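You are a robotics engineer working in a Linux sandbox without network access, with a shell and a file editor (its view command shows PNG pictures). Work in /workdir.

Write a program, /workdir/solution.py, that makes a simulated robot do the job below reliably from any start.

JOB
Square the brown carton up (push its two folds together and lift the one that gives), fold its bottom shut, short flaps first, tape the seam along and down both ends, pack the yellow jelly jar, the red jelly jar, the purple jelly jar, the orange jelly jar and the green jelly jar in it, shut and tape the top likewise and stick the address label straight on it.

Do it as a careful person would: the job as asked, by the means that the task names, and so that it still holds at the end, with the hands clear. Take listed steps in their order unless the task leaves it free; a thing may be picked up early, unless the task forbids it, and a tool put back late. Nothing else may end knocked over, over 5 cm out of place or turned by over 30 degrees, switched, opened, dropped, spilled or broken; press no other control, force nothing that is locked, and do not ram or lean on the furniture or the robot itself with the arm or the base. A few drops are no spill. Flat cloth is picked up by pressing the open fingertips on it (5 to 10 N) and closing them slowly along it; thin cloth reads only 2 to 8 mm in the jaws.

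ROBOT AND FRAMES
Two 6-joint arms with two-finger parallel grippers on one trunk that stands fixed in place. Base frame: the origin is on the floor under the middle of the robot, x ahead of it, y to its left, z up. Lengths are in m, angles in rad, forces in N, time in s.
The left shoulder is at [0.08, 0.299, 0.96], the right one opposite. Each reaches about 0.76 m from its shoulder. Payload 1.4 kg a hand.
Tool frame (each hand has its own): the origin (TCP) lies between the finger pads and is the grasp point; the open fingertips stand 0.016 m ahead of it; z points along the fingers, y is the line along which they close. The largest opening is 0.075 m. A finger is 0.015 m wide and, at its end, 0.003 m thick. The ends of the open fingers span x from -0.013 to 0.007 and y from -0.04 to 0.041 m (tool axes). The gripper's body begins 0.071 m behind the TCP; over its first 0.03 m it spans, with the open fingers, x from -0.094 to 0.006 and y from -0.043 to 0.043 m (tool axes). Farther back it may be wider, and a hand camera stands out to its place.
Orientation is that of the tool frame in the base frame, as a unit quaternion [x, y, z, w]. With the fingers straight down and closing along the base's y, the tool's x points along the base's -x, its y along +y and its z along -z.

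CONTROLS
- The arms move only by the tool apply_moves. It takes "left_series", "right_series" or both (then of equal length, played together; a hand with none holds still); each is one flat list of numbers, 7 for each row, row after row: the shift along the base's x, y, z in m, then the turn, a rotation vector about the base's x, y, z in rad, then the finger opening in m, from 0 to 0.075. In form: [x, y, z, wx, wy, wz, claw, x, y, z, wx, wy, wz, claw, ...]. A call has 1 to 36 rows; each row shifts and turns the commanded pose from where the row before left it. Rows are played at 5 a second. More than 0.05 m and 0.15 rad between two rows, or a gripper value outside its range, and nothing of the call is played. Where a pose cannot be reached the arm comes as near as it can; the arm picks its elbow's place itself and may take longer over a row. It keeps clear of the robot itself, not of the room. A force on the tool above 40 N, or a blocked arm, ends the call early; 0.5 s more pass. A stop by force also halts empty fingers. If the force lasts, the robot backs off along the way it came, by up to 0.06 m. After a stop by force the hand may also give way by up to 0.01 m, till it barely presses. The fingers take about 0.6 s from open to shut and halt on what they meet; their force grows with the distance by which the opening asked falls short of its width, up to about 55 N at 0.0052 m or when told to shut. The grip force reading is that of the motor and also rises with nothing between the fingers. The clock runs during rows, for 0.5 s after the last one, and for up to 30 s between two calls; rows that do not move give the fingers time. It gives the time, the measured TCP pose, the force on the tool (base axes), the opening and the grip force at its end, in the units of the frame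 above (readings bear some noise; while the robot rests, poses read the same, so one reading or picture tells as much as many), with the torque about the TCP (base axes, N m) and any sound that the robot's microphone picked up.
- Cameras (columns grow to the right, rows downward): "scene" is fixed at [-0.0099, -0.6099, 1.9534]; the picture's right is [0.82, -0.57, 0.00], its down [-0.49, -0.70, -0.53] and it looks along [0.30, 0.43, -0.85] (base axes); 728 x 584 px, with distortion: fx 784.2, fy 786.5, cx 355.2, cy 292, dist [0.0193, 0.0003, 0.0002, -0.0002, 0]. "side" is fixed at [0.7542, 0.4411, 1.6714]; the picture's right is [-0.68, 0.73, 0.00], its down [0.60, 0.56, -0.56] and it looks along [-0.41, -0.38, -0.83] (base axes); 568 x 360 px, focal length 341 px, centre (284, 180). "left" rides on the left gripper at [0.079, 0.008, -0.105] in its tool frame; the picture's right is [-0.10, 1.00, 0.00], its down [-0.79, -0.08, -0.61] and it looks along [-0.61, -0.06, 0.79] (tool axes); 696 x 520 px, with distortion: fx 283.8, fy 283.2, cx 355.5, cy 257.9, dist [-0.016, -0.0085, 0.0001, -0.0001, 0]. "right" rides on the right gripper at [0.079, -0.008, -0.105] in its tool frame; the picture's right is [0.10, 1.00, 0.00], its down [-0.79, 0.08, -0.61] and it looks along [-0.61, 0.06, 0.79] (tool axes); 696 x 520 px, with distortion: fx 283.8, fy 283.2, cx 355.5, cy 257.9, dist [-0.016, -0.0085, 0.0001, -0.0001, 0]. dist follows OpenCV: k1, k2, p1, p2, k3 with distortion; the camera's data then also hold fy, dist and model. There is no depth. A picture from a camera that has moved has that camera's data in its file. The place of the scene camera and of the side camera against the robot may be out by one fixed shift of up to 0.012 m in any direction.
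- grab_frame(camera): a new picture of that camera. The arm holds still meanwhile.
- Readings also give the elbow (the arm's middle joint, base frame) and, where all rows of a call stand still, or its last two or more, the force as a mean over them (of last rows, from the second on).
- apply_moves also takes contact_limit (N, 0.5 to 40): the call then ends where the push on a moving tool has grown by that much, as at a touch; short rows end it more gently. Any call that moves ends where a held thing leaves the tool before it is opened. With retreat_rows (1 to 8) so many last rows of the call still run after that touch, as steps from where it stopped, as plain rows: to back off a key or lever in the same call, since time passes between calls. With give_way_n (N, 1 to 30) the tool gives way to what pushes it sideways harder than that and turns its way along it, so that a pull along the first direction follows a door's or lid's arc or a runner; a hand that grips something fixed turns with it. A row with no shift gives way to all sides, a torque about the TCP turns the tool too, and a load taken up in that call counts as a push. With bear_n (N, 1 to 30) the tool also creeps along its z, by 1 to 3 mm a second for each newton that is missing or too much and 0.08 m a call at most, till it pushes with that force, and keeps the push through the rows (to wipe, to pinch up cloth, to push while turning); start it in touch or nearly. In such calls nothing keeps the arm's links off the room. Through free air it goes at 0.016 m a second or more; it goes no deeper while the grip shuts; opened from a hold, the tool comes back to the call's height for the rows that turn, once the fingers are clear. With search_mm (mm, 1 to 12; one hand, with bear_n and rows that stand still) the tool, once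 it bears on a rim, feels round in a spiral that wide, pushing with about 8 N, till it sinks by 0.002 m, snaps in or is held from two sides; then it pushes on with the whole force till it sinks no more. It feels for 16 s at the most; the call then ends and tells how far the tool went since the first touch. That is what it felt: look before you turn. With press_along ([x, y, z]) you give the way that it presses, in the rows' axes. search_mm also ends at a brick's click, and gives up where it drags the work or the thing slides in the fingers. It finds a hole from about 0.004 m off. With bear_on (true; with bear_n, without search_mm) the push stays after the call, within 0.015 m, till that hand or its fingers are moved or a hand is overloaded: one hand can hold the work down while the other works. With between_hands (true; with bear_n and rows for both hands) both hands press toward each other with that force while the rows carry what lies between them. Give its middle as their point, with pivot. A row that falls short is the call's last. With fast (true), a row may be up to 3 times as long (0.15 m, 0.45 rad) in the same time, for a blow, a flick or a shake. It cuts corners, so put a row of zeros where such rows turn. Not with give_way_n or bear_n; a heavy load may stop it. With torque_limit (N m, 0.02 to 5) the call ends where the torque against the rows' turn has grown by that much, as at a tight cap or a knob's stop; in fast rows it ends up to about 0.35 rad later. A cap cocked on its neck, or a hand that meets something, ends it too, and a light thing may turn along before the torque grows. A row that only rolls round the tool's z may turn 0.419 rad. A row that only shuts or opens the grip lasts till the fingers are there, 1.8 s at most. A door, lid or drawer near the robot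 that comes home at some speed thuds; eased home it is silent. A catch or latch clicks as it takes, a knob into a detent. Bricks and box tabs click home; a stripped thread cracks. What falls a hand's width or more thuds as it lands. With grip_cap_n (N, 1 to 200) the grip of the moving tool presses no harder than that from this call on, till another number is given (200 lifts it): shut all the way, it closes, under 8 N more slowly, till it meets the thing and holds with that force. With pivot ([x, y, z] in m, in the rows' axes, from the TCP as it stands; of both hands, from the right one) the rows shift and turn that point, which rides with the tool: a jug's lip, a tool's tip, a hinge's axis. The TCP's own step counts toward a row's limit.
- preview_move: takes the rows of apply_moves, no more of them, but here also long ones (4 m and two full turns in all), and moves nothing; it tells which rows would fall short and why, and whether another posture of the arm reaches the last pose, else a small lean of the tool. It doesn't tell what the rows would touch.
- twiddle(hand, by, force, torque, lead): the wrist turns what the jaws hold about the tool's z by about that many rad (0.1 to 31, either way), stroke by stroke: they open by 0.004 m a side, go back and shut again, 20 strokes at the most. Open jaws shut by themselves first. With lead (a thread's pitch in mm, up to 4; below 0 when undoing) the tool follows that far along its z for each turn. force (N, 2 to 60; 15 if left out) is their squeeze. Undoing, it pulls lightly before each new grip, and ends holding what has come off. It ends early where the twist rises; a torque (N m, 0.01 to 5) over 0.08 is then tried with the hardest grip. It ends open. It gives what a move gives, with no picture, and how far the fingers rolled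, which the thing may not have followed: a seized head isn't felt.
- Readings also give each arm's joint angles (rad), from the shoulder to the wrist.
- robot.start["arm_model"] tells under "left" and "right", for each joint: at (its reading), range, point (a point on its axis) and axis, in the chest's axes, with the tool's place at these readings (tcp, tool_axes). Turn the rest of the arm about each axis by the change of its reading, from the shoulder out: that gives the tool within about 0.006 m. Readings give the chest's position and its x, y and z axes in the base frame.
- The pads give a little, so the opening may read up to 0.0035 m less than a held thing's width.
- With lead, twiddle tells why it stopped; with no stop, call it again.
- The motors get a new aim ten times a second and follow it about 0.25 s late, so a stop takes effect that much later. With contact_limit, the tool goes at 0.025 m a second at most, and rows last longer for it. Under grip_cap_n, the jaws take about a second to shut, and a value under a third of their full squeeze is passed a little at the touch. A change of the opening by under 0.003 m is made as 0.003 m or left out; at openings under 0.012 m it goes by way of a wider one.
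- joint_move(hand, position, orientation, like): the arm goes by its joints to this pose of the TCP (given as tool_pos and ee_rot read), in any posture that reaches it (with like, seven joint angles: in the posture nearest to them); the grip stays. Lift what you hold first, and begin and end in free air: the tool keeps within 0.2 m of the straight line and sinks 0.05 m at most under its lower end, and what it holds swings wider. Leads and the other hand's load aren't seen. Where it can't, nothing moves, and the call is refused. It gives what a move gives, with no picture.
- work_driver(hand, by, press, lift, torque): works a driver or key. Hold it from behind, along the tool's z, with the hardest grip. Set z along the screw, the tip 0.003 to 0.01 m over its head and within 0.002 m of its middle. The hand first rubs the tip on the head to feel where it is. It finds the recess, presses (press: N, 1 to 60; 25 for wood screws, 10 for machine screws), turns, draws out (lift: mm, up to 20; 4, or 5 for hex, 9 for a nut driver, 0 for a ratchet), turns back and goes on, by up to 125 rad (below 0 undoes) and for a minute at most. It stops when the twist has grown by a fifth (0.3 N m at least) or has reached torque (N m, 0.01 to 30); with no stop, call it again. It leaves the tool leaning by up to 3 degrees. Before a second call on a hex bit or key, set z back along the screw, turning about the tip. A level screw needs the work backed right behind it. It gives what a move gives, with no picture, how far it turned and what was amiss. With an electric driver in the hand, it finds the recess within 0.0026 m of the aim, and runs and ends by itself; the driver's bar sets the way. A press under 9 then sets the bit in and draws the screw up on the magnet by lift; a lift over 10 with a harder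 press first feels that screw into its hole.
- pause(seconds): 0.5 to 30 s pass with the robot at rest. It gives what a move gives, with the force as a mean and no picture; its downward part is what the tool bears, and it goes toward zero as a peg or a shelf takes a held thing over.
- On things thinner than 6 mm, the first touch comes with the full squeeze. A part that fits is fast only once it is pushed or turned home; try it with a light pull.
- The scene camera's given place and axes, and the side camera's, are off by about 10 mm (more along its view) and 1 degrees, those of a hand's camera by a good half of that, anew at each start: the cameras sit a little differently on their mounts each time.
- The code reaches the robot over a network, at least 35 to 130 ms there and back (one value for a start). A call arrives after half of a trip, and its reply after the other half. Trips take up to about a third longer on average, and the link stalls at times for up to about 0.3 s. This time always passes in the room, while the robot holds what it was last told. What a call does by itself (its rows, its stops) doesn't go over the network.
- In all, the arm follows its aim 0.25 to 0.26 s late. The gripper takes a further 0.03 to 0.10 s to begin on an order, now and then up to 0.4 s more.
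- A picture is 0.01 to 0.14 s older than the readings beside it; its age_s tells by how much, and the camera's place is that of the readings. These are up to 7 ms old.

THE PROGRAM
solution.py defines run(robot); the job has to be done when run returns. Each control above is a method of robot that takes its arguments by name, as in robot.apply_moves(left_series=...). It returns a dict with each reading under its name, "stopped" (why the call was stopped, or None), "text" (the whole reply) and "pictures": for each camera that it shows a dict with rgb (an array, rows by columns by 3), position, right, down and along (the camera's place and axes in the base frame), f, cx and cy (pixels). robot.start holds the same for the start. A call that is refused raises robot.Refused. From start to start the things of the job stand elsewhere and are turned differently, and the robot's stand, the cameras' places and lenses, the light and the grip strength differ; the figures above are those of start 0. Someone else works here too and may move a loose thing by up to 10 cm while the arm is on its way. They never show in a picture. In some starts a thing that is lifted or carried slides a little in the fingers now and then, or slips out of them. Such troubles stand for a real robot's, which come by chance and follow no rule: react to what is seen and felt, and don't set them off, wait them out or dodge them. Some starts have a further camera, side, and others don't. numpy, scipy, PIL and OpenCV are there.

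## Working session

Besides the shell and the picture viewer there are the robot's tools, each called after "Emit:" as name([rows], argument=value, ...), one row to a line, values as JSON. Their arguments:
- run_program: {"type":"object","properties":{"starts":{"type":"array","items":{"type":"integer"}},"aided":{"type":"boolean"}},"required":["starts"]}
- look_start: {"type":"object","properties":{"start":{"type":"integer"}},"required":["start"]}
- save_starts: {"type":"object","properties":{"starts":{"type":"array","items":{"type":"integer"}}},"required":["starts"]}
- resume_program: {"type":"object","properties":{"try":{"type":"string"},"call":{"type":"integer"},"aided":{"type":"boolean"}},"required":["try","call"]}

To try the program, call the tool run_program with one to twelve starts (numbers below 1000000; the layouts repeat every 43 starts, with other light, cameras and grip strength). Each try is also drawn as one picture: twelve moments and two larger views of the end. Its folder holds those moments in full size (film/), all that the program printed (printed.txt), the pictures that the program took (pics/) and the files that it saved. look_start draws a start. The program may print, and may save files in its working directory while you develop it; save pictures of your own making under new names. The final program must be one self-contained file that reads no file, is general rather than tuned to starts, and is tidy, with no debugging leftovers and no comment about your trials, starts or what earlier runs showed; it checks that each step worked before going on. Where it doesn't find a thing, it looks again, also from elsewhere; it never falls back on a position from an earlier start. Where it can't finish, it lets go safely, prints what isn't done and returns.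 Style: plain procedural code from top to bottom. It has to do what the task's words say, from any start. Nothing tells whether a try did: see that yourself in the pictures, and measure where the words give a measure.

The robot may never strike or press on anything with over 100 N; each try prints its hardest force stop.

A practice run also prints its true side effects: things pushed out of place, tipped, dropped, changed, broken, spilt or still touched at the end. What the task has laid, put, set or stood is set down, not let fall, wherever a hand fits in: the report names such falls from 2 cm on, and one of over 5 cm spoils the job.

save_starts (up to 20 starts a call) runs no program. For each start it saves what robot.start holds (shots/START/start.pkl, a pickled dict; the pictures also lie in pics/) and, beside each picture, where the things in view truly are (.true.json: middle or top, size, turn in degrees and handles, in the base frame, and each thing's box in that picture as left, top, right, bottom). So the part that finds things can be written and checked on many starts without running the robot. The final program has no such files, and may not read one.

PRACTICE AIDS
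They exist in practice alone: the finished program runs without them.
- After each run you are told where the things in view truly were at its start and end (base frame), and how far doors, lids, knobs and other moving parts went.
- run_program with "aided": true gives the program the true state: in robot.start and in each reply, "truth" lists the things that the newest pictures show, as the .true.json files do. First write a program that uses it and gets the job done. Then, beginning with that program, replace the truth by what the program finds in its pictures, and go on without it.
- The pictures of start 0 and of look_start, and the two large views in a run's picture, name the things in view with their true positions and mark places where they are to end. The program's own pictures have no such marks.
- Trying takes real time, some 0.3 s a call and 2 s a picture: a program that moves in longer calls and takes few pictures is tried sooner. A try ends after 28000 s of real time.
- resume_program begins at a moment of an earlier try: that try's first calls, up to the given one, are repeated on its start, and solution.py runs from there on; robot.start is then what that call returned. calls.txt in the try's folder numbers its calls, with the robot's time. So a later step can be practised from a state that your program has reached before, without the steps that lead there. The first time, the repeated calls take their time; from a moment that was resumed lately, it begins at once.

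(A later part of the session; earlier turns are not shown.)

Emit:
run_program(starts=[2000,2001,2002,2003,2004,2005,2006,2007,2008,2009,2010,2011], aided=false)

```text
start 2000: the program ran to its end; ended at 1320 s after 874 calls; force stops 0; side effects: none; picture: runs/143_start2000/film.png
truly, at the start (base frame, m): brown carton middle [0.485, 0.113, 0.742], turned -85.0 degrees; jelly jar middle [0.428, 0.39, 0.772], turned -73.0 degrees; brown carton inside top [0.441, 0.109, 0.818], turned -85.0 degrees; jelly jar middle [0.382, 0.307, 0.772], turned -140.0 degrees; jelly jar middle [0.537, 0.424, 0.772], turned -63.0 degrees; jelly jar middle [0.445, -0.355, 0.772], turned -151.0 degrees; jelly jar middle [0.419, -0.45, 0.772], turned -61.0 degrees; address label middle [0.648, 0.364, 0.815], turned -88.0 degrees; red tape gun middle [0.516, -0.215, 0.769], turned 10.0 degrees; brown carton right bottom flap middle [0.418, -0.079, 0.744], turned to -0.0 degrees (shut 90.0, open 0.0); parcel twine middle [0.66, -0.44, 0.778], turned -90.0 degrees; brown carton back bottom flap middle [0.41, -0.044, 0.751], turned to 0.0 degrees (shut 90.0, open 0.0)
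truly, at the end (base frame, m): brown carton middle [0.526, -0.073, 0.792], turned -155.0 degrees; jelly jar middle [0.55, 0.041, 0.78], turned 120.0 degrees; brown carton inside top [0.493, -0.004, 0.748], turned -155.0 degrees; jelly jar middle [0.42, -0.021, 0.78], turned -93.0 degrees; jelly jar middle [0.483, 0.013, 0.776], turned 53.0 degrees; jelly jar middle [0.533, -0.033, 0.778], turned 80.0 degrees; address label middle [0.481, 0.019, 0.846], turned -66.0 degrees; brown carton right top flap middle [0.424, -0.035, 0.839], turned to 89.9 degrees (shut 90.0, open 0.0); brown carton right wall middle [0.39, -0.052, 0.792], turned to 88.4 degrees (shut 90.0, open 0.0); red tape gun middle [0.513, -0.217, 0.769], turned 10.0 degrees; brown carton front top flap middle [0.509, -0.039, 0.843], turned to 90.2 degrees (shut 90.0, open 0.0); brown carton back wall middle [0.457, 0.064, 0.792], turned to 91.6 degrees (shut 90.0, open 0.0); brown carton back top flap middle [0.473, 0.029, 0.843], turned to 90.3 degrees (shut 90.0, open 0.0); brown carton front bottom flap middle [0.509, -0.039, 0.742], turned to 90.0 degrees (shut 90.0, open 0.0); brown carton left top flap middle [0.558, 0.026, 0.839], turned to 89.9 degrees (shut 90.0, open 0.0); brown carton back bottom flap middle [0.473, 0.029, 0.742], turned to 90.0 degrees (shut 90.0, open 0.0)
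truly, parts that move: brown carton right bottom flap turns from 90 (shut) to 0 (open) degrees: -0 at the start, -1.5 to 103.9 on the way, 89.7 at the end; brown carton back bottom flap turns from 90 (shut) to 0 (open) degrees: 0 at the start, -13.6 to 90.3 on the way, 90 at the end; brown carton left bottom flap turns from 90 (shut) to 0 (open) degrees: 0 at the start, 0 to 94.4 on the way, 89.7 at the end; brown carton left wall turns from 90 (shut) to 0 (open) degrees: 2 at the start, 2 to 107.8 on the way, 88.4 at the end; brown carton front bottom flap turns from 90 (shut) to 0 (open) degrees: 0 at the start, -11.1 to 90.3 on the way, 90 at the end; brown carton left top flap turns from 90 (shut) to 0 (open) degrees: 0 at the start, -1.3 to 105 on the way, 89.9 at the end; brown carton right wall turns from 90 (shut) to 0 (open) degrees: 2 at the start, 2 to 98.7 on the way, 88.4 at the end; brown carton back wall turns from 90 (shut) to 0 (open) degrees: 178 at the start, 72.2 to 178 on the way, 91.6 at the end
The carton is packed, taped and labelled.

start 2001: the program ran to its end; ended at 1400 s after 909 calls; force stops 0; side effects: none; picture: runs/143_start2001/film.png
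truly, at the start (base frame, m): brown carton middle [0.405, 0.157, 0.742], turned -70.0 degrees; jelly jar middle [0.577, 0.444, 0.772], turned -117.0 degrees; brown carton inside top [0.363, 0.141, 0.818], turned -70.0 degrees; jelly jar middle [0.491, 0.373, 0.772], turned -78.0 degrees; jelly jar middle [0.473, 0.448, 0.772], turned -176.0 degrees; jelly jar middle [0.392, -0.538, 0.772], turned -51.0 degrees; jelly jar middle [0.462, -0.402, 0.772], turned -53.0 degrees; address label middle [0.586, 0.25, 0.815], turned -95.0 degrees; red tape gun middle [0.501, -0.274, 0.769], turned -5.0 degrees; parcel twine middle [0.61, -0.49, 0.778], turned -90.0 degrees; gift tag box middle [0.57, 0.535, 0.755], turned -82.0 degrees; brown carton left bottom flap middle [0.313, 0.16, 0.748], turned to 0.0 degrees (shut 90.0, open 0.0); brown carton left wall middle [0.393, 0.19, 0.748], turned to 2.0 degrees (shut 90.0, open 0.0); brown carton left top flap middle [0.472, 0.219, 0.748], turned to 0.0 degrees (shut 90.0, open 0.0); brown carton right bottom flap middle [0.389, -0.046, 0.744], turned to -0.0 degrees (shut 90.0, open 0.0); brown carton front bottom flap middle [0.321, 0.126, 0.742], turned to 0.0 degrees (shut 90.0, open 0.0)
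truly, at the end (base frame, m): brown carton middle [0.509, -0.155, 0.792], turned -159.0 degrees; jelly jar middle [0.408, -0.095, 0.78], turned -9.0 degrees; jelly jar middle [0.478, -0.067, 0.776], turned 5.0 degrees; jelly jar middle [0.457, -0.137, 0.78], turned 85.0 degrees; jelly jar middle [0.532, -0.11, 0.779], turned 52.0 degrees; address label middle [0.467, -0.06, 0.845], turned -71.0 degrees; brown carton right top flap middle [0.41, -0.109, 0.839], turned to 89.9 degrees (shut 90.0, open 0.0); brown carton right wall middle [0.375, -0.123, 0.792], turned to 88.1 degrees (shut 90.0, open 0.0); brown carton front top flap middle [0.495, -0.119, 0.843], turned to 90.2 degrees (shut 90.0, open 0.0); brown carton back top flap middle [0.464, -0.049, 0.843], turned to 90.2 degrees (shut 90.0, open 0.0); red tape gun middle [0.514, -0.279, 0.769], turned -3.0 degrees; brown carton front bottom flap middle [0.495, -0.119, 0.742], turned to 90.0 degrees (shut 90.0, open 0.0); brown carton back wall middle [0.45, -0.013, 0.792], turned to 91.9 degrees (shut 90.0, open 0.0); brown carton left top flap middle [0.549, -0.059, 0.839], turned to 89.9 degrees (shut 90.0, open 0.0); label feeder middle [0.612, 0.248, 0.777], turned -95.0 degrees; brown carton back bottom flap middle [0.464, -0.049, 0.742], turned to 90.0 degrees (shut 90.0, open 0.0)
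truly, parts that move: brown carton left bottom flap turns from 90 (shut) to 0 (open) degrees: 0 at the start, 0 to 92.9 on the way, 89.7 at the end; brown carton left wall turns from 90 (shut) to 0 (open) degrees: 2 at the start, 2 to 104 on the way, 88.1 at the end; brown carton left top flap turns from 90 (shut) to 0 (open) degrees: 0 at the start, -1.3 to 104.4 on the way, 89.9 at the end; brown carton right bottom flap turns from 90 (shut) to 0 (open) degrees: -0 at the start, -1.5 to 102 on the way, 89.7 at the end; brown carton front bottom flap turns from 90 (shut) to 0 (open) degrees: 0 at the start, -10.7 to 90.3 on the way, 90 at the end; brown carton front top flap turns from 90 (shut) to 0 (open) degrees: 0 at the start, -12.9 to 90.3 on the way, 90.2 at the end; brown carton back bottom flap turns from 90 (shut) to 0 (open) degrees: 0 at the start, -17.6 to 90.3 on the way, 90 at the end; brown carton back wall turns from 90 (shut) to 0 (open) degrees: 178 at the start, 76 to 178 on the way, 91.9 at the end
The carton is packed, taped and labelled.

start 2002: the program ran to its end; ended at 1299 s after 891 calls; force stops 0; side effects: none; picture: runs/143_start2002/film.png
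truly, at the start (base frame, m): brown carton middle [0.478, 0.08, 0.742], turned -118.0 degrees; jelly jar middle [0.444, 0.265, 0.772], turned -68.0 degrees; brown carton inside top [0.438, 0.101, 0.818], turned -118.0 degrees; jelly jar middle [0.585, 0.426, 0.772], turned 159.0 degrees; jelly jar middle [0.396, 0.362, 0.772], turned 70.0 degrees; jelly jar middle [0.368, -0.404, 0.772], turned 116.0 degrees; jelly jar middle [0.483, -0.426, 0.772], turned 84.0 degrees; address label middle [0.594, 0.294, 0.815], turned -86.0 degrees; red tape gun middle [0.502, -0.278, 0.769], turned 6.0 degrees; parcel twine middle [0.61, -0.49, 0.778], turned -90.0 degrees; brown carton right top flap middle [0.467, -0.123, 0.744], turned to -0.0 degrees (shut 90.0, open 0.0); brown carton right wall middle [0.392, -0.084, 0.744], turned to 2.0 degrees (shut 90.0, open 0.0); gift tag box middle [0.57, 0.535, 0.755], turned -82.0 degrees; brown carton right bottom flap middle [0.317, -0.044, 0.744], turned to -0.0 degrees (shut 90.0, open 0.0); brown carton back top flap middle [0.487, -0.094, 0.751], turned to 0.0 degrees (shut 90.0, open 0.0); brown carton back wall middle [0.408, -0.053, 0.751], turned to 178.0 degrees (shut 90.0, open 0.0)
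truly, at the end (base frame, m): brown carton middle [0.51, -0.117, 0.792], turned -162.0 degrees; brown carton inside top [0.486, -0.043, 0.748], turned -162.0 degrees; jelly jar middle [0.413, -0.052, 0.78], turned 54.0 degrees; jelly jar middle [0.483, -0.028, 0.776], turned -102.0 degrees; jelly jar middle [0.462, -0.097, 0.779], turned -127.0 degrees; jelly jar middle [0.538, -0.071, 0.78], turned 168.0 degrees; address label middle [0.477, -0.019, 0.845], turned -74.0 degrees; brown carton right top flap middle [0.414, -0.065, 0.839], turned to 89.9 degrees (shut 90.0, open 0.0); brown carton right wall middle [0.378, -0.078, 0.792], turned to 88.5 degrees (shut 90.0, open 0.0); brown carton front top flap middle [0.498, -0.08, 0.843], turned to 89.8 degrees (shut 90.0, open 0.0); red tape gun middle [0.502, -0.278, 0.769], turned 7.0 degrees; brown carton back top flap middle [0.471, -0.008, 0.843], turned to 90.2 degrees (shut 90.0, open 0.0); brown carton back wall middle [0.46, 0.029, 0.792], turned to 91.5 degrees (shut 90.0, open 0.0); brown carton front bottom flap middle [0.498, -0.08, 0.742], turned to 90.0 degrees (shut 90.0, open 0.0); brown carton left top flap middle [0.555, -0.022, 0.839], turned to 89.9 degrees (shut 90.0, open 0.0); label feeder middle [0.62, 0.296, 0.777], turned -86.0 degrees
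truly, parts that move: brown carton right top flap turns from 90 (shut) to 0 (open) degrees: -0 at the start, -0 to 109.7 on the way, 89.9 at the end; brown carton right wall turns from 90 (shut) to 0 (open) degrees: 2 at the start, 2 to 91.9 on the way, 88.5 at the end; brown carton right bottom flap turns from 90 (shut) to 0 (open) degrees: -0 at the start, -1.6 to 104.3 on the way, 89.7 at the end; brown carton back top flap turns from 90 (shut) to 0 (open) degrees: 0 at the start, -7.4 to 90.3 on the way, 90.2 at the end; brown carton back wall turns from 90 (shut) to 0 (open) degrees: 178 at the start, 70.9 to 178 on the way, 91.5 at the end; brown carton left bottom flap turns from 90 (shut) to 0 (open) degrees: 0 at the start, 0 to 95.3 on the way, 89.7 at the end; brown carton front bottom flap turns from 90 (shut) to 0 (open) degrees: 0 at the start, -9.7 to 90.3 on the way, 90 at the end; brown carton left wall turns from 90 (shut) to 0 (open) degrees: 2 at the start, 2 to 109.1 on the way, 88.5 at the end
The carton is packed, taped and labelled.

start 2003: the program ran to its end; ended at 1307 s after 871 calls; force stops 0; side effects: none; picture: runs/143_start2003/film.png
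truly, at the start (base frame, m): brown carton middle [0.473, 0.059, 0.742], turned -102.0 degrees; jelly jar middle [0.414, 0.297, 0.772], turned -71.0 degrees; brown carton inside top [0.43, 0.068, 0.818], turned -102.0 degrees; jelly jar middle [0.471, 0.462, 0.772], turned 170.0 degrees; jelly jar middle [0.637, 0.431, 0.772], turned -23.0 degrees; jelly jar middle [0.404, -0.411, 0.772], turned 81.0 degrees; jelly jar middle [0.436, -0.522, 0.772], turned 11.0 degrees; address label middle [0.621, 0.292, 0.815], turned -100.0 degrees; red tape gun middle [0.55, -0.293, 0.769], turned -2.0 degrees; brown carton right bottom flap middle [0.353, -0.105, 0.744], turned to -0.0 degrees (shut 90.0, open 0.0); brown carton right wall middle [0.436, -0.123, 0.744], turned to 2.0 degrees (shut 90.0, open 0.0); parcel twine middle [0.66, -0.49, 0.778], turned -90.0 degrees; brown carton back bottom flap middle [0.356, -0.07, 0.751], turned to 0.0 degrees (shut 90.0, open 0.0); brown carton back wall middle [0.443, -0.088, 0.751], turned to 178.0 degrees (shut 90.0, open 0.0)
truly, at the end (base frame, m): brown carton middle [0.519, -0.108, 0.792], turned -159.0 degrees; jelly jar middle [0.555, 0.001, 0.78], turned 153.0 degrees; brown carton inside top [0.491, -0.037, 0.748], turned -159.0 degrees; jelly jar middle [0.415, -0.053, 0.78], turned 130.0 degrees; jelly jar middle [0.489, -0.025, 0.776], turned 159.0 degrees; jelly jar middle [0.47, -0.089, 0.779], turned -159.0 degrees; jelly jar middle [0.545, -0.063, 0.78], turned 114.0 degrees; address label middle [0.474, -0.012, 0.845], turned -69.0 degrees; brown carton right top flap middle [0.42, -0.063, 0.839], turned to 89.9 degrees (shut 90.0, open 0.0); brown carton right wall middle [0.385, -0.077, 0.792], turned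 to 88.3 degrees (shut 90.0, open 0.0); brown carton front top flap middle [0.505, -0.073, 0.843], turned to 89.9 degrees (shut 90.0, open 0.0); brown carton back wall middle [0.46, 0.034, 0.792], turned to 91.7 degrees (shut 90.0, open 0.0); brown carton back top flap middle [0.473, -0.002, 0.843], turned to 90.2 degrees (shut 90.0, open 0.0); red tape gun middle [0.555, -0.297, 0.769], turned -3.0 degrees; brown carton front bottom flap middle [0.505, -0.073, 0.742], turned to 90.0 degrees (shut 90.0, open 0.0); brown carton left top flap middle [0.558, -0.012, 0.839], turned to 89.9 degrees (shut 90.0, open 0.0)
truly, parts that move: brown carton right bottom flap turns from 90 (shut) to 0 (open) degrees: -0 at the start, -1.5 to 112.9 on the way, 89.7 at the end; brown carton right wall turns from 90 (shut) to 0 (open) degrees: 2 at the start, 2 to 88.7 on the way, 88.3 at the end; brown carton back bottom flap turns from 90 (shut) to 0 (open) degrees: 0 at the start, -14 to 90.3 on the way, 90 at the end; brown carton back wall turns from 90 (shut) to 0 (open) degrees: 178 at the start, 70.9 to 178 on the way, 91.7 at the end; brown carton left bottom flap turns from 90 (shut) to 0 (open) degrees: 0 at the start, 0 to 96.7 on the way, 89.7 at the end; brown carton front bottom flap turns from 90 (shut) to 0 (open) degrees: 0 at the start, -7.5 to 90.3 on the way, 90 at the end; brown carton right top flap turns from 90 (shut) to 0 (open) degrees: -0 at the start, -0 to 109.7 on the way, 89.9 at the end; brown carton left wall turns from 90 (shut) to 0 (open) degrees: 2 at the start, 2 to 109.1 on the way, 88.3 at the end
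The carton is packed, taped and labelled.

start 2004: the program ran to its end; ended at 1450 s after 936 calls; force stops 0; side effects: none; picture: runs/143_start2004/film.png
truly, at the start (base frame, m): brown carton middle [0.449, 0.043, 0.742], turned -92.0 degrees; jelly jar middle [0.45, 0.22, 0.772], turned -59.0 degrees; brown carton inside top [0.404, 0.044, 0.818], turned -92.0 degrees; jelly jar middle [0.401, 0.385, 0.772], turned 28.0 degrees; jelly jar middle [0.536, 0.366, 0.772], turned 88.0 degrees; jelly jar middle [0.425, -0.44, 0.772], turned 123.0 degrees; jelly jar middle [0.543, -0.566, 0.772], turned -47.0 degrees; address label middle [0.624, 0.265, 0.815], turned -103.0 degrees; red tape gun middle [0.524, -0.295, 0.769], turned 5.0 degrees; brown carton right bottom flap middle [0.359, -0.14, 0.744], turned to -0.0 degrees (shut 90.0, open 0.0); brown carton back bottom flap middle [0.356, -0.105, 0.751], turned to 0.0 degrees (shut 90.0, open 0.0); brown carton right wall middle [0.444, -0.142, 0.744], turned to 2.0 degrees (shut 90.0, open 0.0); gift tag box middle [0.62, 0.485, 0.755], turned -82.0 degrees; brown carton back wall middle [0.445, -0.107, 0.751], turned to 178.0 degrees (shut 90.0, open 0.0); parcel twine middle [0.66, -0.54, 0.778], turned -90.0 degrees
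truly, at the end (base frame, m): brown carton middle [0.512, -0.094, 0.792], turned -160.0 degrees; brown carton inside top [0.486, -0.022, 0.748], turned -160.0 degrees; jelly jar middle [0.407, -0.035, 0.78], turned 31.0 degrees; jelly jar middle [0.478, -0.009, 0.776], turned -169.0 degrees; address label middle [0.477, 0.002, 0.846], turned -71.0 degrees; brown carton right top flap middle [0.414, -0.047, 0.839], turned to 89.9 degrees (shut 90.0, open 0.0); brown carton right wall middle [0.379, -0.06, 0.792], turned to 88.0 degrees (shut 90.0, open 0.0); brown carton front top flap middle [0.499, -0.058, 0.843], turned to 89.9 degrees (shut 90.0, open 0.0); red tape gun middle [0.529, -0.292, 0.769], turned 3.0 degrees; brown carton back top flap middle [0.469, 0.013, 0.843], turned to 90.2 degrees (shut 90.0, open 0.0); brown carton back wall middle [0.456, 0.049, 0.792], turned to 92.0 degrees (shut 90.0, open 0.0); brown carton front bottom flap middle [0.499, -0.058, 0.742], turned to 90.0 degrees (shut 90.0, open 0.0); brown carton left top flap middle [0.554, 0.001, 0.839], turned to 89.9 degrees (shut 90.0, open 0.0); brown carton back bottom flap middle [0.469, 0.013, 0.742], turned to 90.0 degrees (shut 90.0, open 0.0)
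truly, parts that move: brown carton right bottom flap turns from 90 (shut) to 0 (open) degrees: -0 at the start, -1.5 to 114.3 on the way, 89.7 at the end; brown carton back bottom flap turns from 90 (shut) to 0 (open) degrees: 0 at the start, -13.7 to 90.3 on the way, 90 at the end; brown carton right wall turns from 90 (shut) to 0 (open) degrees: 2 at the start, 2 to 94.7 on the way, 88 at the end; brown carton back wall turns from 90 (shut) to 0 (open) degrees: 178 at the start, 68.3 to 178 on the way, 92 at the end; brown carton left bottom flap turns from 90 (shut) to 0 (open) degrees: 0 at the start, 0 to 98.1 on the way, 89.7 at the end; brown carton right top flap turns from 90 (shut) to 0 (open) degrees: -0 at the start, -0 to 109.7 on the way, 89.9 at the end; brown carton back top flap turns from 90 (shut) to 0 (open) degrees: 0 at the start, -6.7 to 90.3 on the way, 90.2 at the end; brown carton left wall turns from 90 (shut) to 0 (open) degrees: 2 at the start, 2 to 111.7 on the way, 88 at the end
shut and tape: a move was stopped (stopped in row 5 (right hand): the held thing left the tool; the commanded pose is now the measured one)
The carton is packed, taped and labelled.

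start 2005: the program ran to its end; ended at 1280 s after 875 calls; force stops 0; side effects: none; picture: runs/143_start2005/film.png
truly, at the start (base frame, m): brown carton middle [0.455, 0.019, 0.742], turned -60.0 degrees; jelly jar middle [0.39, 0.271, 0.772], turned -80.0 degrees; brown carton inside top [0.416, -0.003, 0.818], turned -60.0 degrees; jelly jar middle [0.398, 0.397, 0.772], turned 87.0 degrees; jelly jar middle [0.499, 0.501, 0.772], turned 13.0 degrees; jelly jar middle [0.405, -0.492, 0.772], turned -24.0 degrees; jelly jar middle [0.523, -0.496, 0.772], turned 59.0 degrees; address label middle [0.53, 0.321, 0.815], turned -92.0 degrees; brown carton left wall middle [0.437, 0.05, 0.748], turned to 2.0 degrees (shut 90.0, open 0.0); brown carton left bottom flap middle [0.364, 0.007, 0.748], turned to 0.0 degrees (shut 90.0, open 0.0); brown carton left top flap middle [0.51, 0.093, 0.748], turned to 0.0 degrees (shut 90.0, open 0.0); label feeder middle [0.556, 0.32, 0.777], turned -92.0 degrees; brown carton front bottom flap middle [0.378, -0.026, 0.742], turned to 0.0 degrees (shut 90.0, open 0.0); brown carton front top flap middle [0.532, 0.064, 0.742], turned to 0.0 degrees (shut 90.0, open 0.0); brown carton right bottom flap middle [0.475, -0.183, 0.744], turned to -0.0 degrees (shut 90.0, open 0.0); brown carton back bottom flap middle [0.454, -0.155, 0.751], turned to 0.0 degrees (shut 90.0, open 0.0)
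truly, at the end (base frame, m): brown carton middle [0.527, -0.1, 0.792], turned -157.0 degrees; jelly jar middle [0.564, 0.013, 0.78], turned 147.0 degrees; jelly jar middle [0.417, -0.048, 0.78], turned 70.0 degrees; jelly jar middle [0.49, -0.016, 0.776], turned 131.0 degrees; jelly jar middle [0.477, -0.085, 0.779], turned 113.0 degrees; jelly jar middle [0.549, -0.056, 0.779], turned 119.0 degrees; address label middle [0.485, -0.009, 0.845], turned -68.0 degrees; brown carton right top flap middle [0.427, -0.058, 0.839], turned to 89.9 degrees (shut 90.0, open 0.0); brown carton right wall middle [0.392, -0.073, 0.792], turned to 88.9 degrees (shut 90.0, open 0.0); brown carton front top flap middle [0.512, -0.065, 0.843], turned to 90.1 degrees (shut 90.0, open 0.0); label feeder middle [0.556, 0.32, 0.777], turned -92.0 degrees; brown carton back wall middle [0.464, 0.041, 0.792], turned to 91.1 degrees (shut 90.0, open 0.0); brown carton back top flap middle [0.479, 0.005, 0.843], turned to 90.3 degrees (shut 90.0, open 0.0); red tape gun middle [0.574, -0.305, 0.769], turned -5.0 degrees; brown carton front bottom flap middle [0.512, -0.065, 0.742], turned to 90.0 degrees (shut 90.0, open 0.0); brown carton left top flap middle [0.563, -0.001, 0.839], turned to 89.9 degrees (shut 90.0, open 0.0)
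truly, parts that move: brown carton left wall turns from 90 (shut) to 0 (open) degrees: 2 at the start, 2 to 110.7 on the way, 88.9 at the end; brown carton left bottom flap turns from 90 (shut) to 0 (open) degrees: 0 at the start, 0 to 102.1 on the way, 89.7 at the end; brown carton left top flap turns from 90 (shut) to 0 (open) degrees: 0 at the start, -0.6 to 106.1 on the way, 89.9 at the end; brown carton front bottom flap turns from 90 (shut) to 0 (open) degrees: 0 at the start, -9.5 to 90.3 on the way, 90 at the end; brown carton front top flap turns from 90 (shut) to 0 (open) degrees: 0 at the start, -12.8 to 90.3 on the way, 90.1 at the end; brown carton right bottom flap turns from 90 (shut) to 0 (open) degrees: -0 at the start, -0.1 to 103.6 on the way, 89.7 at the end; brown carton back bottom flap turns from 90 (shut) to 0 (open) degrees: 0 at the start, -12.1 to 90.3 on the way, 90 at the end; brown carton right wall turns from 90 (shut) to 0 (open) degrees: 2 at the start, 2 to 110.7 on the way, 88.9 at the end
The carton is packed, taped and labelled.

start 2006: the program ran to its end; ended at 1392 s after 940 calls; force stops 0; side effects: none; picture: runs/143_start2006/film.png
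truly, at the start (base frame, m): brown carton middle [0.495, -0.015, 0.742], turned -90.0 degrees; jelly jar middle [0.677, 0.011, 0.772], turned 97.0 degrees; brown carton inside top [0.45, -0.015, 0.818], turned -90.0 degrees; jelly jar middle [0.425, 0.348, 0.772], turned -2.0 degrees; jelly jar middle [0.51, 0.275, 0.772], turned 42.0 degrees; jelly jar middle [0.583, -0.571, 0.772], turned -176.0 degrees; jelly jar middle [0.451, -0.539, 0.772], turned -126.0 degrees; address label middle [0.59, 0.205, 0.815], turned -90.0 degrees; brown carton left bottom flap middle [0.41, 0.02, 0.748], turned to 0.0 degrees (shut 90.0, open 0.0); brown carton front bottom flap middle [0.406, -0.015, 0.742], turned to 0.0 degrees (shut 90.0, open 0.0); brown carton left wall middle [0.495, 0.02, 0.748], turned to 2.0 degrees (shut 90.0, open 0.0); brown carton left top flap middle [0.58, 0.02, 0.748], turned to 0.0 degrees (shut 90.0, open 0.0); brown carton back bottom flap middle [0.406, -0.165, 0.751], turned to 0.0 degrees (shut 90.0, open 0.0); label feeder middle [0.616, 0.205, 0.777], turned -90.0 degrees; brown carton front top flap middle [0.584, -0.015, 0.742], turned to 0.0 degrees (shut 90.0, open 0.0); red tape gun middle [0.539, -0.403, 0.769], turned 5.0 degrees
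truly, at the end (base frame, m): brown carton middle [0.557, -0.129, 0.792], turned -158.0 degrees; jelly jar middle [0.506, -0.113, 0.78], turned 128.0 degrees; jelly jar middle [0.587, -0.014, 0.78], turned -146.0 degrees; jelly jar middle [0.451, -0.072, 0.78], turned 179.0 degrees; jelly jar middle [0.571, -0.088, 0.779], turned -20.0 degrees; jelly jar middle [0.509, -0.024, 0.776], turned 144.0 degrees; address label middle [0.517, -0.037, 0.845], turned -68.0 degrees; brown carton right top flap middle [0.457, -0.085, 0.839], turned to 89.9 degrees (shut 90.0, open 0.0); brown carton right wall middle [0.422, -0.1, 0.792], turned to 88.1 degrees (shut 90.0, open 0.0); brown carton front top flap middle [0.542, -0.093, 0.843], turned to 89.9 degrees (shut 90.0, open 0.0); brown carton back top flap middle [0.509, -0.023, 0.843], turned to 90.2 degrees (shut 90.0, open 0.0); red tape gun middle [0.549, -0.408, 0.769], turned 5.0 degrees; brown carton front bottom flap middle [0.542, -0.093, 0.742], turned to 90.0 degrees (shut 90.0, open 0.0); brown carton back wall middle [0.495, 0.012, 0.792], turned to 91.9 degrees (shut 90.0, open 0.0); label feeder middle [0.616, 0.205, 0.777], turned -90.0 degrees; brown carton left top flap middle [0.595, -0.032, 0.839], turned to 89.9 degrees (shut 90.0, open 0.0)
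truly, parts that move: brown carton left bottom flap turns from 90 (shut) to 0 (open) degrees: 0 at the start, 0 to 97.7 on the way, 89.7 at the end; brown carton front bottom flap turns from 90 (shut) to 0 (open) degrees: 0 at the start, -9.8 to 90.3 on the way, 90 at the end; brown carton left wall turns from 90 (shut) to 0 (open) degrees: 2 at the start, 2 to 107.1 on the way, 88.1 at the end; brown carton left top flap turns from 90 (shut) to 0 (open) degrees: 0 at the start, -1.3 to 106 on the way, 89.9 at the end; brown carton back bottom flap turns from 90 (shut) to 0 (open) degrees: 0 at the start, -12.9 to 90.3 on the way, 90 at the end; brown carton front top flap turns from 90 (shut) to 0 (open) degrees: 0 at the start, -13.1 to 90.3 on the way, 89.9 at the end; brown carton right bottom flap turns from 90 (shut) to 0 (open) degrees: -0 at the start, -0.7 to 101.1 on the way, 89.7 at the end; brown carton right wall turns from 90 (shut) to 0 (open) degrees: 2 at the start, 2 to 107.1 on the way, 88.1 at the end
pack jar: a move was stopped (stopped in row 5 (right hand): the held thing left the tool; the commanded pose is now the measured one)
The carton is packed, taped and labelled.

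start 2007: the program ran to its end; ended at 1417 s after 992 calls; force stops 0; side effects: none; picture: runs/143_start2007/film.png
truly, at the start (base frame, m): brown carton middle [0.531, -0.134, 0.742], turned -101.0 degrees; jelly jar middle [0.426, 0.252, 0.772], turned -111.0 degrees; brown carton inside top [0.487, -0.125, 0.818], turned -101.0 degrees; jelly jar middle [0.39, 0.053, 0.772], turned -41.0 degrees; jelly jar middle [0.397, 0.387, 0.772], turned 24.0 degrees; jelly jar middle [0.411, -0.617, 0.772], turned -58.0 degrees; jelly jar middle [0.526, -0.633, 0.772], turned -31.0 degrees; address label middle [0.562, 0.119, 0.815], turned -66.0 degrees; brown carton back bottom flap middle [0.415, -0.264, 0.751], turned to 0.0 degrees (shut 90.0, open 0.0); gift tag box middle [0.62, 0.385, 0.755], turned -82.0 degrees; brown carton right wall middle [0.496, -0.315, 0.744], turned to 2.0 degrees (shut 90.0, open 0.0); brown carton back wall middle [0.502, -0.281, 0.751], turned to 178.0 degrees (shut 90.0, open 0.0)
truly, at the end (base frame, m): brown carton middle [0.518, -0.203, 0.792], turned -161.0 degrees; jelly jar middle [0.561, -0.093, 0.78], turned 35.0 degrees; brown carton inside top [0.493, -0.13, 0.748], turned -161.0 degrees; jelly jar middle [0.414, -0.145, 0.78], turned 53.0 degrees; jelly jar middle [0.488, -0.115, 0.776], turned -150.0 degrees; jelly jar middle [0.468, -0.184, 0.78], turned 8.0 degrees; jelly jar middle [0.542, -0.158, 0.779], turned 5.0 degrees; address label middle [0.482, -0.114, 0.846], turned -76.0 degrees; brown carton right top flap middle [0.421, -0.154, 0.839], turned to 89.9 degrees (shut 90.0, open 0.0); brown carton right wall middle [0.385, -0.167, 0.792], turned to 88.1 degrees (shut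 90.0, open 0.0); brown carton front top flap middle [0.506, -0.167, 0.843], turned to 89.8 degrees (shut 90.0, open 0.0); brown carton back top flap middle [0.476, -0.095, 0.843], turned to 90.2 degrees (shut 90.0, open 0.0); brown carton back wall middle [0.464, -0.059, 0.792], turned to 91.9 degrees (shut 90.0, open 0.0); brown carton front bottom flap middle [0.506, -0.167, 0.742], turned to 90.0 degrees (shut 90.0, open 0.0); brown carton left top flap middle [0.561, -0.108, 0.839], turned to 89.9 degrees (shut 90.0, open 0.0); brown carton back bottom flap middle [0.476, -0.095, 0.742], turned to 90.0 degrees (shut 90.0, open 0.0)
truly, parts that move: brown carton back bottom flap turns from 90 (shut) to 0 (open) degrees: 0 at the start, -12.4 to 90.3 on the way, 90 at the end; brown carton right wall turns from 90 (shut) to 0 (open) degrees: 2 at the start, 2 to 89.2 on the way, 88.1 at the end; brown carton back wall turns from 90 (shut) to 0 (open) degrees: 178 at the start, 71.9 to 178 on the way, 91.9 at the end; brown carton back top flap turns from 90 (shut) to 0 (open) degrees: 0 at the start, -6.9 to 90.3 on the way, 90.2 at the end; brown carton front bottom flap turns from 90 (shut) to 0 (open) degrees: 0 at the start, -10.6 to 90.3 on the way, 90 at the end; brown carton left bottom flap turns from 90 (shut) to 0 (open) degrees: 0 at the start, 0 to 98.5 on the way, 89.7 at the end; brown carton right bottom flap turns from 90 (shut) to 0 (open) degrees: -0 at the start, -1.6 to 103 on the way, 89.7 at the end; brown carton left wall turns from 90 (shut) to 0 (open) degrees: 2 at the start, 2 to 108.1 on the way, 88.1 at the end
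The carton is packed, taped and labelled.

start 2008: the program ran to its end; ended at 1302 s after 862 calls; force stops 0; side effects: none; picture: runs/143_start2008/film.png
truly, at the start (base frame, m): jelly jar middle [0.513, 0.559, 0.772], turned -98.0 degrees; brown carton inside top [0.44, 0.193, 0.818], turned -96.0 degrees; jelly jar middle [0.383, 0.359, 0.772], turned -68.0 degrees; jelly jar middle [0.508, 0.445, 0.772], turned -71.0 degrees; jelly jar middle [0.433, -0.356, 0.772], turned -9.0 degrees; jelly jar middle [0.514, -0.422, 0.772], turned -127.0 degrees; address label middle [0.638, 0.385, 0.815], turned -103.0 degrees; brown carton left bottom flap middle [0.403, 0.232, 0.748], turned to 0.0 degrees (shut 90.0, open 0.0); brown carton front bottom flap middle [0.396, 0.197, 0.742], turned to 0.0 degrees (shut 90.0, open 0.0); brown carton left wall middle [0.488, 0.223, 0.748], turned to 2.0 degrees (shut 90.0, open 0.0); brown carton back bottom flap middle [0.381, 0.048, 0.751], turned to 0.0 degrees (shut 90.0, open 0.0); brown carton right bottom flap middle [0.382, 0.013, 0.744], turned to -0.0 degrees (shut 90.0, open 0.0); brown carton left top flap middle [0.572, 0.215, 0.748], turned to 0.0 degrees (shut 90.0, open 0.0); brown carton back wall middle [0.469, 0.039, 0.751], turned to 178.0 degrees (shut 90.0, open 0.0); red tape gun middle [0.544, -0.23, 0.769], turned 5.0 degrees; brown carton front top flap middle [0.573, 0.18, 0.742], turned to 0.0 degrees (shut 90.0, open 0.0)
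truly, at the end (base frame, m): brown carton middle [0.527, -0.101, 0.792], turned -159.0 degrees; jelly jar middle [0.561, 0.01, 0.78], turned -18.0 degrees; brown carton inside top [0.5, -0.03, 0.748], turned -159.0 degrees; jelly jar middle [0.422, -0.042, 0.78], turned 2.0 degrees; jelly jar middle [0.49, -0.019, 0.776], turned 132.0 degrees; jelly jar middle [0.54, -0.06, 0.779], turned -60.0 degrees; address label middle [0.486, -0.007, 0.845], turned -69.0 degrees; brown carton right top flap middle [0.429, -0.056, 0.839], turned to 89.9 degrees (shut 90.0, open 0.0); brown carton right wall middle [0.393, -0.07, 0.792], turned to 88.4 degrees (shut 90.0, open 0.0); brown carton front top flap middle [0.513, -0.066, 0.843], turned to 89.8 degrees (shut 90.0, open 0.0); brown carton back wall middle [0.468, 0.041, 0.792], turned to 91.6 degrees (shut 90.0, open 0.0); red tape gun middle [0.543, -0.23, 0.769], turned 6.0 degrees; brown carton back top flap middle [0.482, 0.005, 0.843], turned to 90.2 degrees (shut 90.0, open 0.0); brown carton front bottom flap middle [0.513, -0.066, 0.742], turned to 90.0 degrees (shut 90.0, open 0.0); brown carton left top flap middle [0.567, -0.005, 0.839], turned to 89.9 degrees (shut 90.0, open 0.0); brown carton back bottom flap middle [0.482, 0.005, 0.742], turned to 90.0 degrees (shut 90.0, open 0.0)
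truly, parts that move: brown carton left bottom flap turns from 90 (shut) to 0 (open) degrees: 0 at the start, 0 to 91.4 on the way, 89.7 at the end; brown carton front bottom flap turns from 90 (shut) to 0 (open) degrees: 0 at the start, -9.4 to 90.3 on the way, 90 at the end; brown carton left wall turns from 90 (shut) to 0 (open) degrees: 2 at the start, 2 to 109.3 on the way, 88.4 at the end; brown carton back bottom flap turns from 90 (shut) to 0 (open) degrees: 0 at the start, -13.3 to 90.3 on the way, 90 at the end; brown carton right bottom flap turns from 90 (shut) to 0 (open) degrees: -0 at the start, -1.5 to 98.6 on the way, 89.7 at the end; brown carton left top flap turns from 90 (shut) to 0 (open) degrees: 0 at the start, -1.3 to 102.9 on the way, 89.9 at the end; brown carton back wall turns from 90 (shut) to 0 (open) degrees: 178 at the start, 70.7 to 178 on the way, 91.6 at the end; brown carton front top flap turns from 90 (shut) to 0 (open) degrees: 0 at the start, -13.2 to 90.3 on the way, 89.8 at the end
The carton is packed, taped and labelled.

start 2009: the program ran to its end; ended at 1330 s after 860 calls; force stops 0; side effects: none; picture: runs/143_start2009/film.png
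truly, at the start (base frame, m): brown carton middle [0.475, 0.134, 0.742], turned -62.0 degrees; jelly jar middle [0.388, 0.313, 0.772], turned -133.0 degrees; brown carton inside top [0.436, 0.113, 0.818], turned -62.0 degrees; jelly jar middle [0.505, 0.564, 0.772], turned -158.0 degrees; jelly jar middle [0.455, 0.438, 0.772], turned 78.0 degrees; jelly jar middle [0.414, -0.473, 0.772], turned -64.0 degrees; jelly jar middle [0.571, -0.388, 0.772], turned 41.0 degrees; address label middle [0.609, 0.344, 0.815], turned -70.0 degrees; brown carton left bottom flap middle [0.384, 0.125, 0.748], turned to 0.0 degrees (shut 90.0, open 0.0); brown carton left wall middle [0.459, 0.165, 0.748], turned to 2.0 degrees (shut 90.0, open 0.0); brown carton front bottom flap middle [0.397, 0.092, 0.742], turned to 0.0 degrees (shut 90.0, open 0.0); brown carton left top flap middle [0.534, 0.206, 0.748], turned to 0.0 degrees (shut 90.0, open 0.0); red tape gun middle [0.52, -0.228, 0.769], turned 3.0 degrees; brown carton front top flap middle [0.554, 0.176, 0.742], turned to 0.0 degrees (shut 90.0, open 0.0); parcel twine middle [0.66, -0.44, 0.778], turned -90.0 degrees; label feeder middle [0.633, 0.353, 0.777], turned -70.0 degrees
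truly, at the end (base frame, m): brown carton middle [0.525, -0.099, 0.792], turned -157.0 degrees; jelly jar middle [0.56, 0.013, 0.78], turned 68.0 degrees; jelly jar middle [0.424, -0.042, 0.78], turned 104.0 degrees; jelly jar middle [0.489, -0.014, 0.776], turned -98.0 degrees; jelly jar middle [0.476, -0.085, 0.779], turned 68.0 degrees; jelly jar middle [0.537, -0.058, 0.779], turned 73.0 degrees; address label middle [0.482, -0.003, 0.846], turned -68.0 degrees; brown carton right top flap middle [0.425, -0.056, 0.839], turned to 89.9 degrees (shut 90.0, open 0.0); brown carton right wall middle [0.39, -0.072, 0.792], turned to 88.2 degrees (shut 90.0, open 0.0); brown carton front top flap middle [0.51, -0.064, 0.843], turned to 90.2 degrees (shut 90.0, open 0.0); red tape gun middle [0.533, -0.229, 0.769], turned 3.0 degrees; brown carton back wall middle [0.462, 0.041, 0.792], turned to 91.8 degrees (shut 90.0, open 0.0); brown carton back top flap middle [0.476, 0.006, 0.843], turned to 90.2 degrees (shut 90.0, open 0.0); brown carton front bottom flap middle [0.51, -0.064, 0.742], turned to 90.0 degrees (shut 90.0, open 0.0); brown carton left top flap middle [0.562, -0.002, 0.839], turned to 89.9 degrees (shut 90.0, open 0.0); label feeder middle [0.633, 0.352, 0.777], turned -70.0 degrees
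truly, parts that move: brown carton left bottom flap turns from 90 (shut) to 0 (open) degrees: 0 at the start, 0 to 93.9 on the way, 89.7 at the end; brown carton left wall turns from 90 (shut) to 0 (open) degrees: 2 at the start, 2 to 107 on the way, 88.2 at the end; brown carton front bottom flap turns from 90 (shut) to 0 (open) degrees: 0 at the start, -8.7 to 90.3 on the way, 90 at the end; brown carton left top flap turns from 90 (shut) to 0 (open) degrees: 0 at the start, -0.6 to 101.1 on the way, 89.9 at the end; brown carton front top flap turns from 90 (shut) to 0 (open) degrees: 0 at the start, -13.8 to 90.3 on the way, 90.2 at the end; brown carton right bottom flap turns from 90 (shut) to 0 (open) degrees: -0 at the start, -1 to 111.8 on the way, 89.7 at the end; brown carton back bottom flap turns from 90 (shut) to 0 (open) degrees: 0 at the start, -11.6 to 90.3 on the way, 90 at the end; brown carton back wall turns from 90 (shut) to 0 (open) degrees: 178 at the start, 73 to 178 on the way, 91.8 at the end
The carton is packed, taped and labelled.

start 2010: the program ran to its end; ended at 1348 s after 874 calls; force stops 0; side effects: none; picture: runs/143_start2010/film.png
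truly, at the start (base frame, m): brown carton middle [0.432, 0.056, 0.742], turned -68.0 degrees; jelly jar middle [0.43, 0.285, 0.772], turned -72.0 degrees; brown carton inside top [0.39, 0.039, 0.818], turned -68.0 degrees; jelly jar middle [0.404, 0.444, 0.772], turned 50.0 degrees; jelly jar middle [0.412, 0.53, 0.772], turned -27.0 degrees; jelly jar middle [0.482, -0.46, 0.772], turned 65.0 degrees; jelly jar middle [0.401, -0.42, 0.772], turned -105.0 degrees; address label middle [0.584, 0.335, 0.815], turned -98.0 degrees; brown carton right bottom flap middle [0.422, -0.147, 0.744], turned to -0.0 degrees (shut 90.0, open 0.0); brown carton back bottom flap middle [0.405, -0.116, 0.751], turned to 0.0 degrees (shut 90.0, open 0.0); red tape gun middle [0.591, -0.276, 0.769], turned 11.0 degrees; parcel twine middle [0.66, -0.44, 0.778], turned -90.0 degrees; brown carton back wall middle [0.488, -0.083, 0.751], turned to 178.0 degrees (shut 90.0, open 0.0)
truly, at the end (base frame, m): brown carton middle [0.502, -0.133, 0.792], turned -166.0 degrees; jelly jar middle [0.552, -0.029, 0.78], turned 130.0 degrees; brown carton inside top [0.484, -0.059, 0.748], turned -166.0 degrees; jelly jar middle [0.408, -0.064, 0.78], turned 54.0 degrees; jelly jar middle [0.479, -0.045, 0.776], turned 133.0 degrees; jelly jar middle [0.453, -0.109, 0.78], turned 120.0 degrees; jelly jar middle [0.53, -0.089, 0.779], turned 18.0 degrees; address label middle [0.473, -0.036, 0.845], turned -77.0 degrees; brown carton right top flap middle [0.411, -0.076, 0.839], turned to 89.9 degrees (shut 90.0, open 0.0); brown carton right wall middle [0.374, -0.086, 0.792], turned to 88.6 degrees (shut 90.0, open 0.0); brown carton front top flap middle [0.493, -0.096, 0.843], turned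 to 90.0 degrees (shut 90.0, open 0.0); brown carton back wall middle [0.463, 0.015, 0.792], turned to 91.4 degrees (shut 90.0, open 0.0); brown carton back top flap middle [0.472, -0.022, 0.843], turned to 90.2 degrees (shut 90.0, open 0.0); label feeder middle [0.61, 0.331, 0.777], turned -98.0 degrees; brown carton front bottom flap middle [0.493, -0.096, 0.742], turned to 90.0 degrees (shut 90.0, open 0.0); brown carton left top flap middle [0.554, -0.043, 0.839], turned to 89.9 degrees (shut 90.0, open 0.0)
truly, parts that move: brown carton right bottom flap turns from 90 (shut) to 0 (open) degrees: -0 at the start, -0.1 to 103 on the way, 89.7 at the end; brown carton back bottom flap turns from 90 (shut) to 0 (open) degrees: 0 at the start, -12.6 to 90.3 on the way, 90 at the end; brown carton back wall turns from 90 (shut) to 0 (open) degrees: 178 at the start, 69.2 to 178 on the way, 91.4 at the end; brown carton left wall turns from 90 (shut) to 0 (open) degrees: 2 at the start, 2 to 110.8 on the way, 88.6 at the end; brown carton left top flap turns from 90 (shut) to 0 (open) degrees: 0 at the start, -0.7 to 107.9 on the way, 89.9 at the end; brown carton left bottom flap turns from 90 (shut) to 0 (open) degrees: 0 at the start, 0 to 98.1 on the way, 89.7 at the end; brown carton right wall turns from 90 (shut) to 0 (open) degrees: 2 at the start, 2 to 94.1 on the way, 88.6 at the end; brown carton front top flap turns from 90 (shut) to 0 (open) degrees: 0 at the start, -20.8 to 90.3 on the way, 90 at the end
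pack jar: a move was stopped (stopped in row 5 (left hand): the held thing left the tool; the commanded pose is now the measured one)
The carton is packed, taped and labelled.

start 2011: the program ran to its end; ended at 1300 s after 867 calls; force stops 0; side effects: none; picture: runs/143_start2011/film.png
truly, at the start (base frame, m): brown carton middle [0.495, 0.035, 0.742], turned -90.0 degrees; jelly jar middle [0.475, 0.199, 0.772], turned -62.0 degrees; brown carton inside top [0.45, 0.035, 0.818], turned -90.0 degrees; jelly jar middle [0.49, 0.288, 0.772], turned 64.0 degrees; jelly jar middle [0.432, 0.436, 0.772], turned 33.0 degrees; jelly jar middle [0.415, -0.455, 0.772], turned -102.0 degrees; jelly jar middle [0.446, -0.557, 0.772], turned -29.0 degrees; address label middle [0.59, 0.255, 0.815], turned -90.0 degrees; red tape gun middle [0.539, -0.353, 0.769], turned 5.0 degrees; brown carton right bottom flap middle [0.41, -0.15, 0.744], turned to -0.0 degrees (shut 90.0, open 0.0); brown carton back bottom flap middle [0.406, -0.115, 0.751], turned to 0.0 degrees (shut 90.0, open 0.0); brown carton right wall middle [0.495, -0.15, 0.744], turned to 2.0 degrees (shut 90.0, open 0.0); parcel twine middle [0.66, -0.54, 0.778], turned -90.0 degrees
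truly, at the end (base frame, m): brown carton middle [0.532, -0.148, 0.792], turned -157.0 degrees; jelly jar middle [0.562, -0.034, 0.78], turned 135.0 degrees; brown carton inside top [0.502, -0.078, 0.748], turned -157.0 degrees; jelly jar middle [0.496, -0.062, 0.776], turned -144.0 degrees; jelly jar middle [0.482, -0.134, 0.779], turned 23.0 degrees; jelly jar middle [0.557, -0.102, 0.78], turned 59.0 degrees; address label middle [0.491, -0.058, 0.845], turned -68.0 degrees; brown carton right top flap middle [0.432, -0.106, 0.839], turned to 89.9 degrees (shut 90.0, open 0.0); brown carton right wall middle [0.397, -0.122, 0.792], turned to 88.3 degrees (shut 90.0, open 0.0); brown carton front top flap middle [0.517, -0.113, 0.843], turned to 90.0 degrees (shut 90.0, open 0.0); brown carton back top flap middle [0.483, -0.044, 0.843], turned to 90.2 degrees (shut 90.0, open 0.0); red tape gun middle [0.534, -0.357, 0.769], turned 6.0 degrees; brown carton front bottom flap middle [0.517, -0.113, 0.742], turned to 90.0 degrees (shut 90.0, open 0.0); brown carton back wall middle [0.468, -0.009, 0.792], turned to 91.7 degrees (shut 90.0, open 0.0); brown carton left top flap middle [0.568, -0.051, 0.839], turned to 89.9 degrees (shut 90.0, open 0.0); brown carton back bottom flap middle [0.483, -0.044, 0.742], turned to 90.0 degrees (shut 90.0, open 0.0)
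truly, parts that move: brown carton right bottom flap turns from 90 (shut) to 0 (open) degrees: -0 at the start, -1.1 to 102.9 on the way, 89.7 at the end; brown carton back bottom flap turns from 90 (shut) to 0 (open) degrees: 0 at the start, -12.8 to 90.3 on the way, 90 at the end; brown carton right wall turns from 90 (shut) to 0 (open) degrees: 2 at the start, 2 to 93.2 on the way, 88.3 at the end; brown carton back wall turns from 90 (shut) to 0 (open) degrees: 178 at the start, 70.5 to 178 on the way, 91.7 at the end; brown carton right top flap turns from 90 (shut) to 0 (open) degrees: -0 at the start, -0 to 109.7 on the way, 89.9 at the end; brown carton left bottom flap turns from 90 (shut) to 0 (open) degrees: 0 at the start, 0 to 102.5 on the way, 89.7 at the end; brown carton front bottom flap turns from 90 (shut) to 0 (open) degrees: 0 at the start, -7.2 to 90.3 on the way, 90 at the end; brown carton left wall turns from 90 (shut) to 0 (open) degrees: 2 at the start, 2 to 109.5 on the way, 88.3 at the end
The carton is packed, taped and labelled.
```

```bash
cd /workdir; cmp solution.py solution_143.py && echo same; ls runs/143_start2000 runs/143_start2000/film; ls runs/143_start2000/pics | grep png | tail -12; ls runs/143_start2000/pics | wc -l; cat z.sh
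```

```text
same
runs/143_start2000:
calls.txt
film
film.png
pics
printed.txt
solution.py

runs/143_start2000/film:
00_0s.png
01_114s.png
02_229s.png
03_521s.png
04_642s.png
05_738s.png
06_817s.png
07_931s.png
08_1009s.png
09_1177s.png
10_1246s.png
11_1320s.png
856_left.png
857_scene.png
867_left.png
868_right.png
869_scene.png
872_left.png
873_right.png
874_scene.png
903_left.png
906_left.png
907_right.png
908_scene.png
384
#!/bin/bash
# z.sh scale file:l,t,r,b ...   (files in newest run's my/, or run/file)
R=$(ls -d /workdir/runs/* | sort -V | tail -1); python3 - $R "$@" <<'P'
import sys,glob
from PIL import Image,ImageDraw
R=sys.argv[1]; sc=float(sys.argv[2]); ims=[]
for a in sys.argv[3:]:
    f,_,b=a.partition(':')
    fs=sorted(glob.glob('/workdir/runs/'+f.split('/')[0]+'*/my/'+f.split('/')[1]+'*.jpg') if '/' in f else glob.glob(R+'/my/'+f+'*.jpg'))
    for f in fs:
        im=Image.open(f)
        if b: im=im.crop(tuple(map(int,b.split(','))))
        im=im.resize((int(im.width*sc),int(im.height*sc)),Image.LANCZOS); ImageDraw.Draw(im).text((2,2),f.split('/')[-1],fill='yellow'); ims.append(im)
x=y=h=0; pos=[]
for im in ims:
    if x and x+im.width>1500: x=0; y+=h; h=0
    pos.append((x,y)); x+=im.width; h=max(h,im.height)
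o=Image.new('RGB',(max(p[0]+i.width for p,i in zip(pos,ims)),y+h))
for p,im in zip(pos,ims): o.paste(im,p)
o.save('/workdir/v/m.png')
P
```

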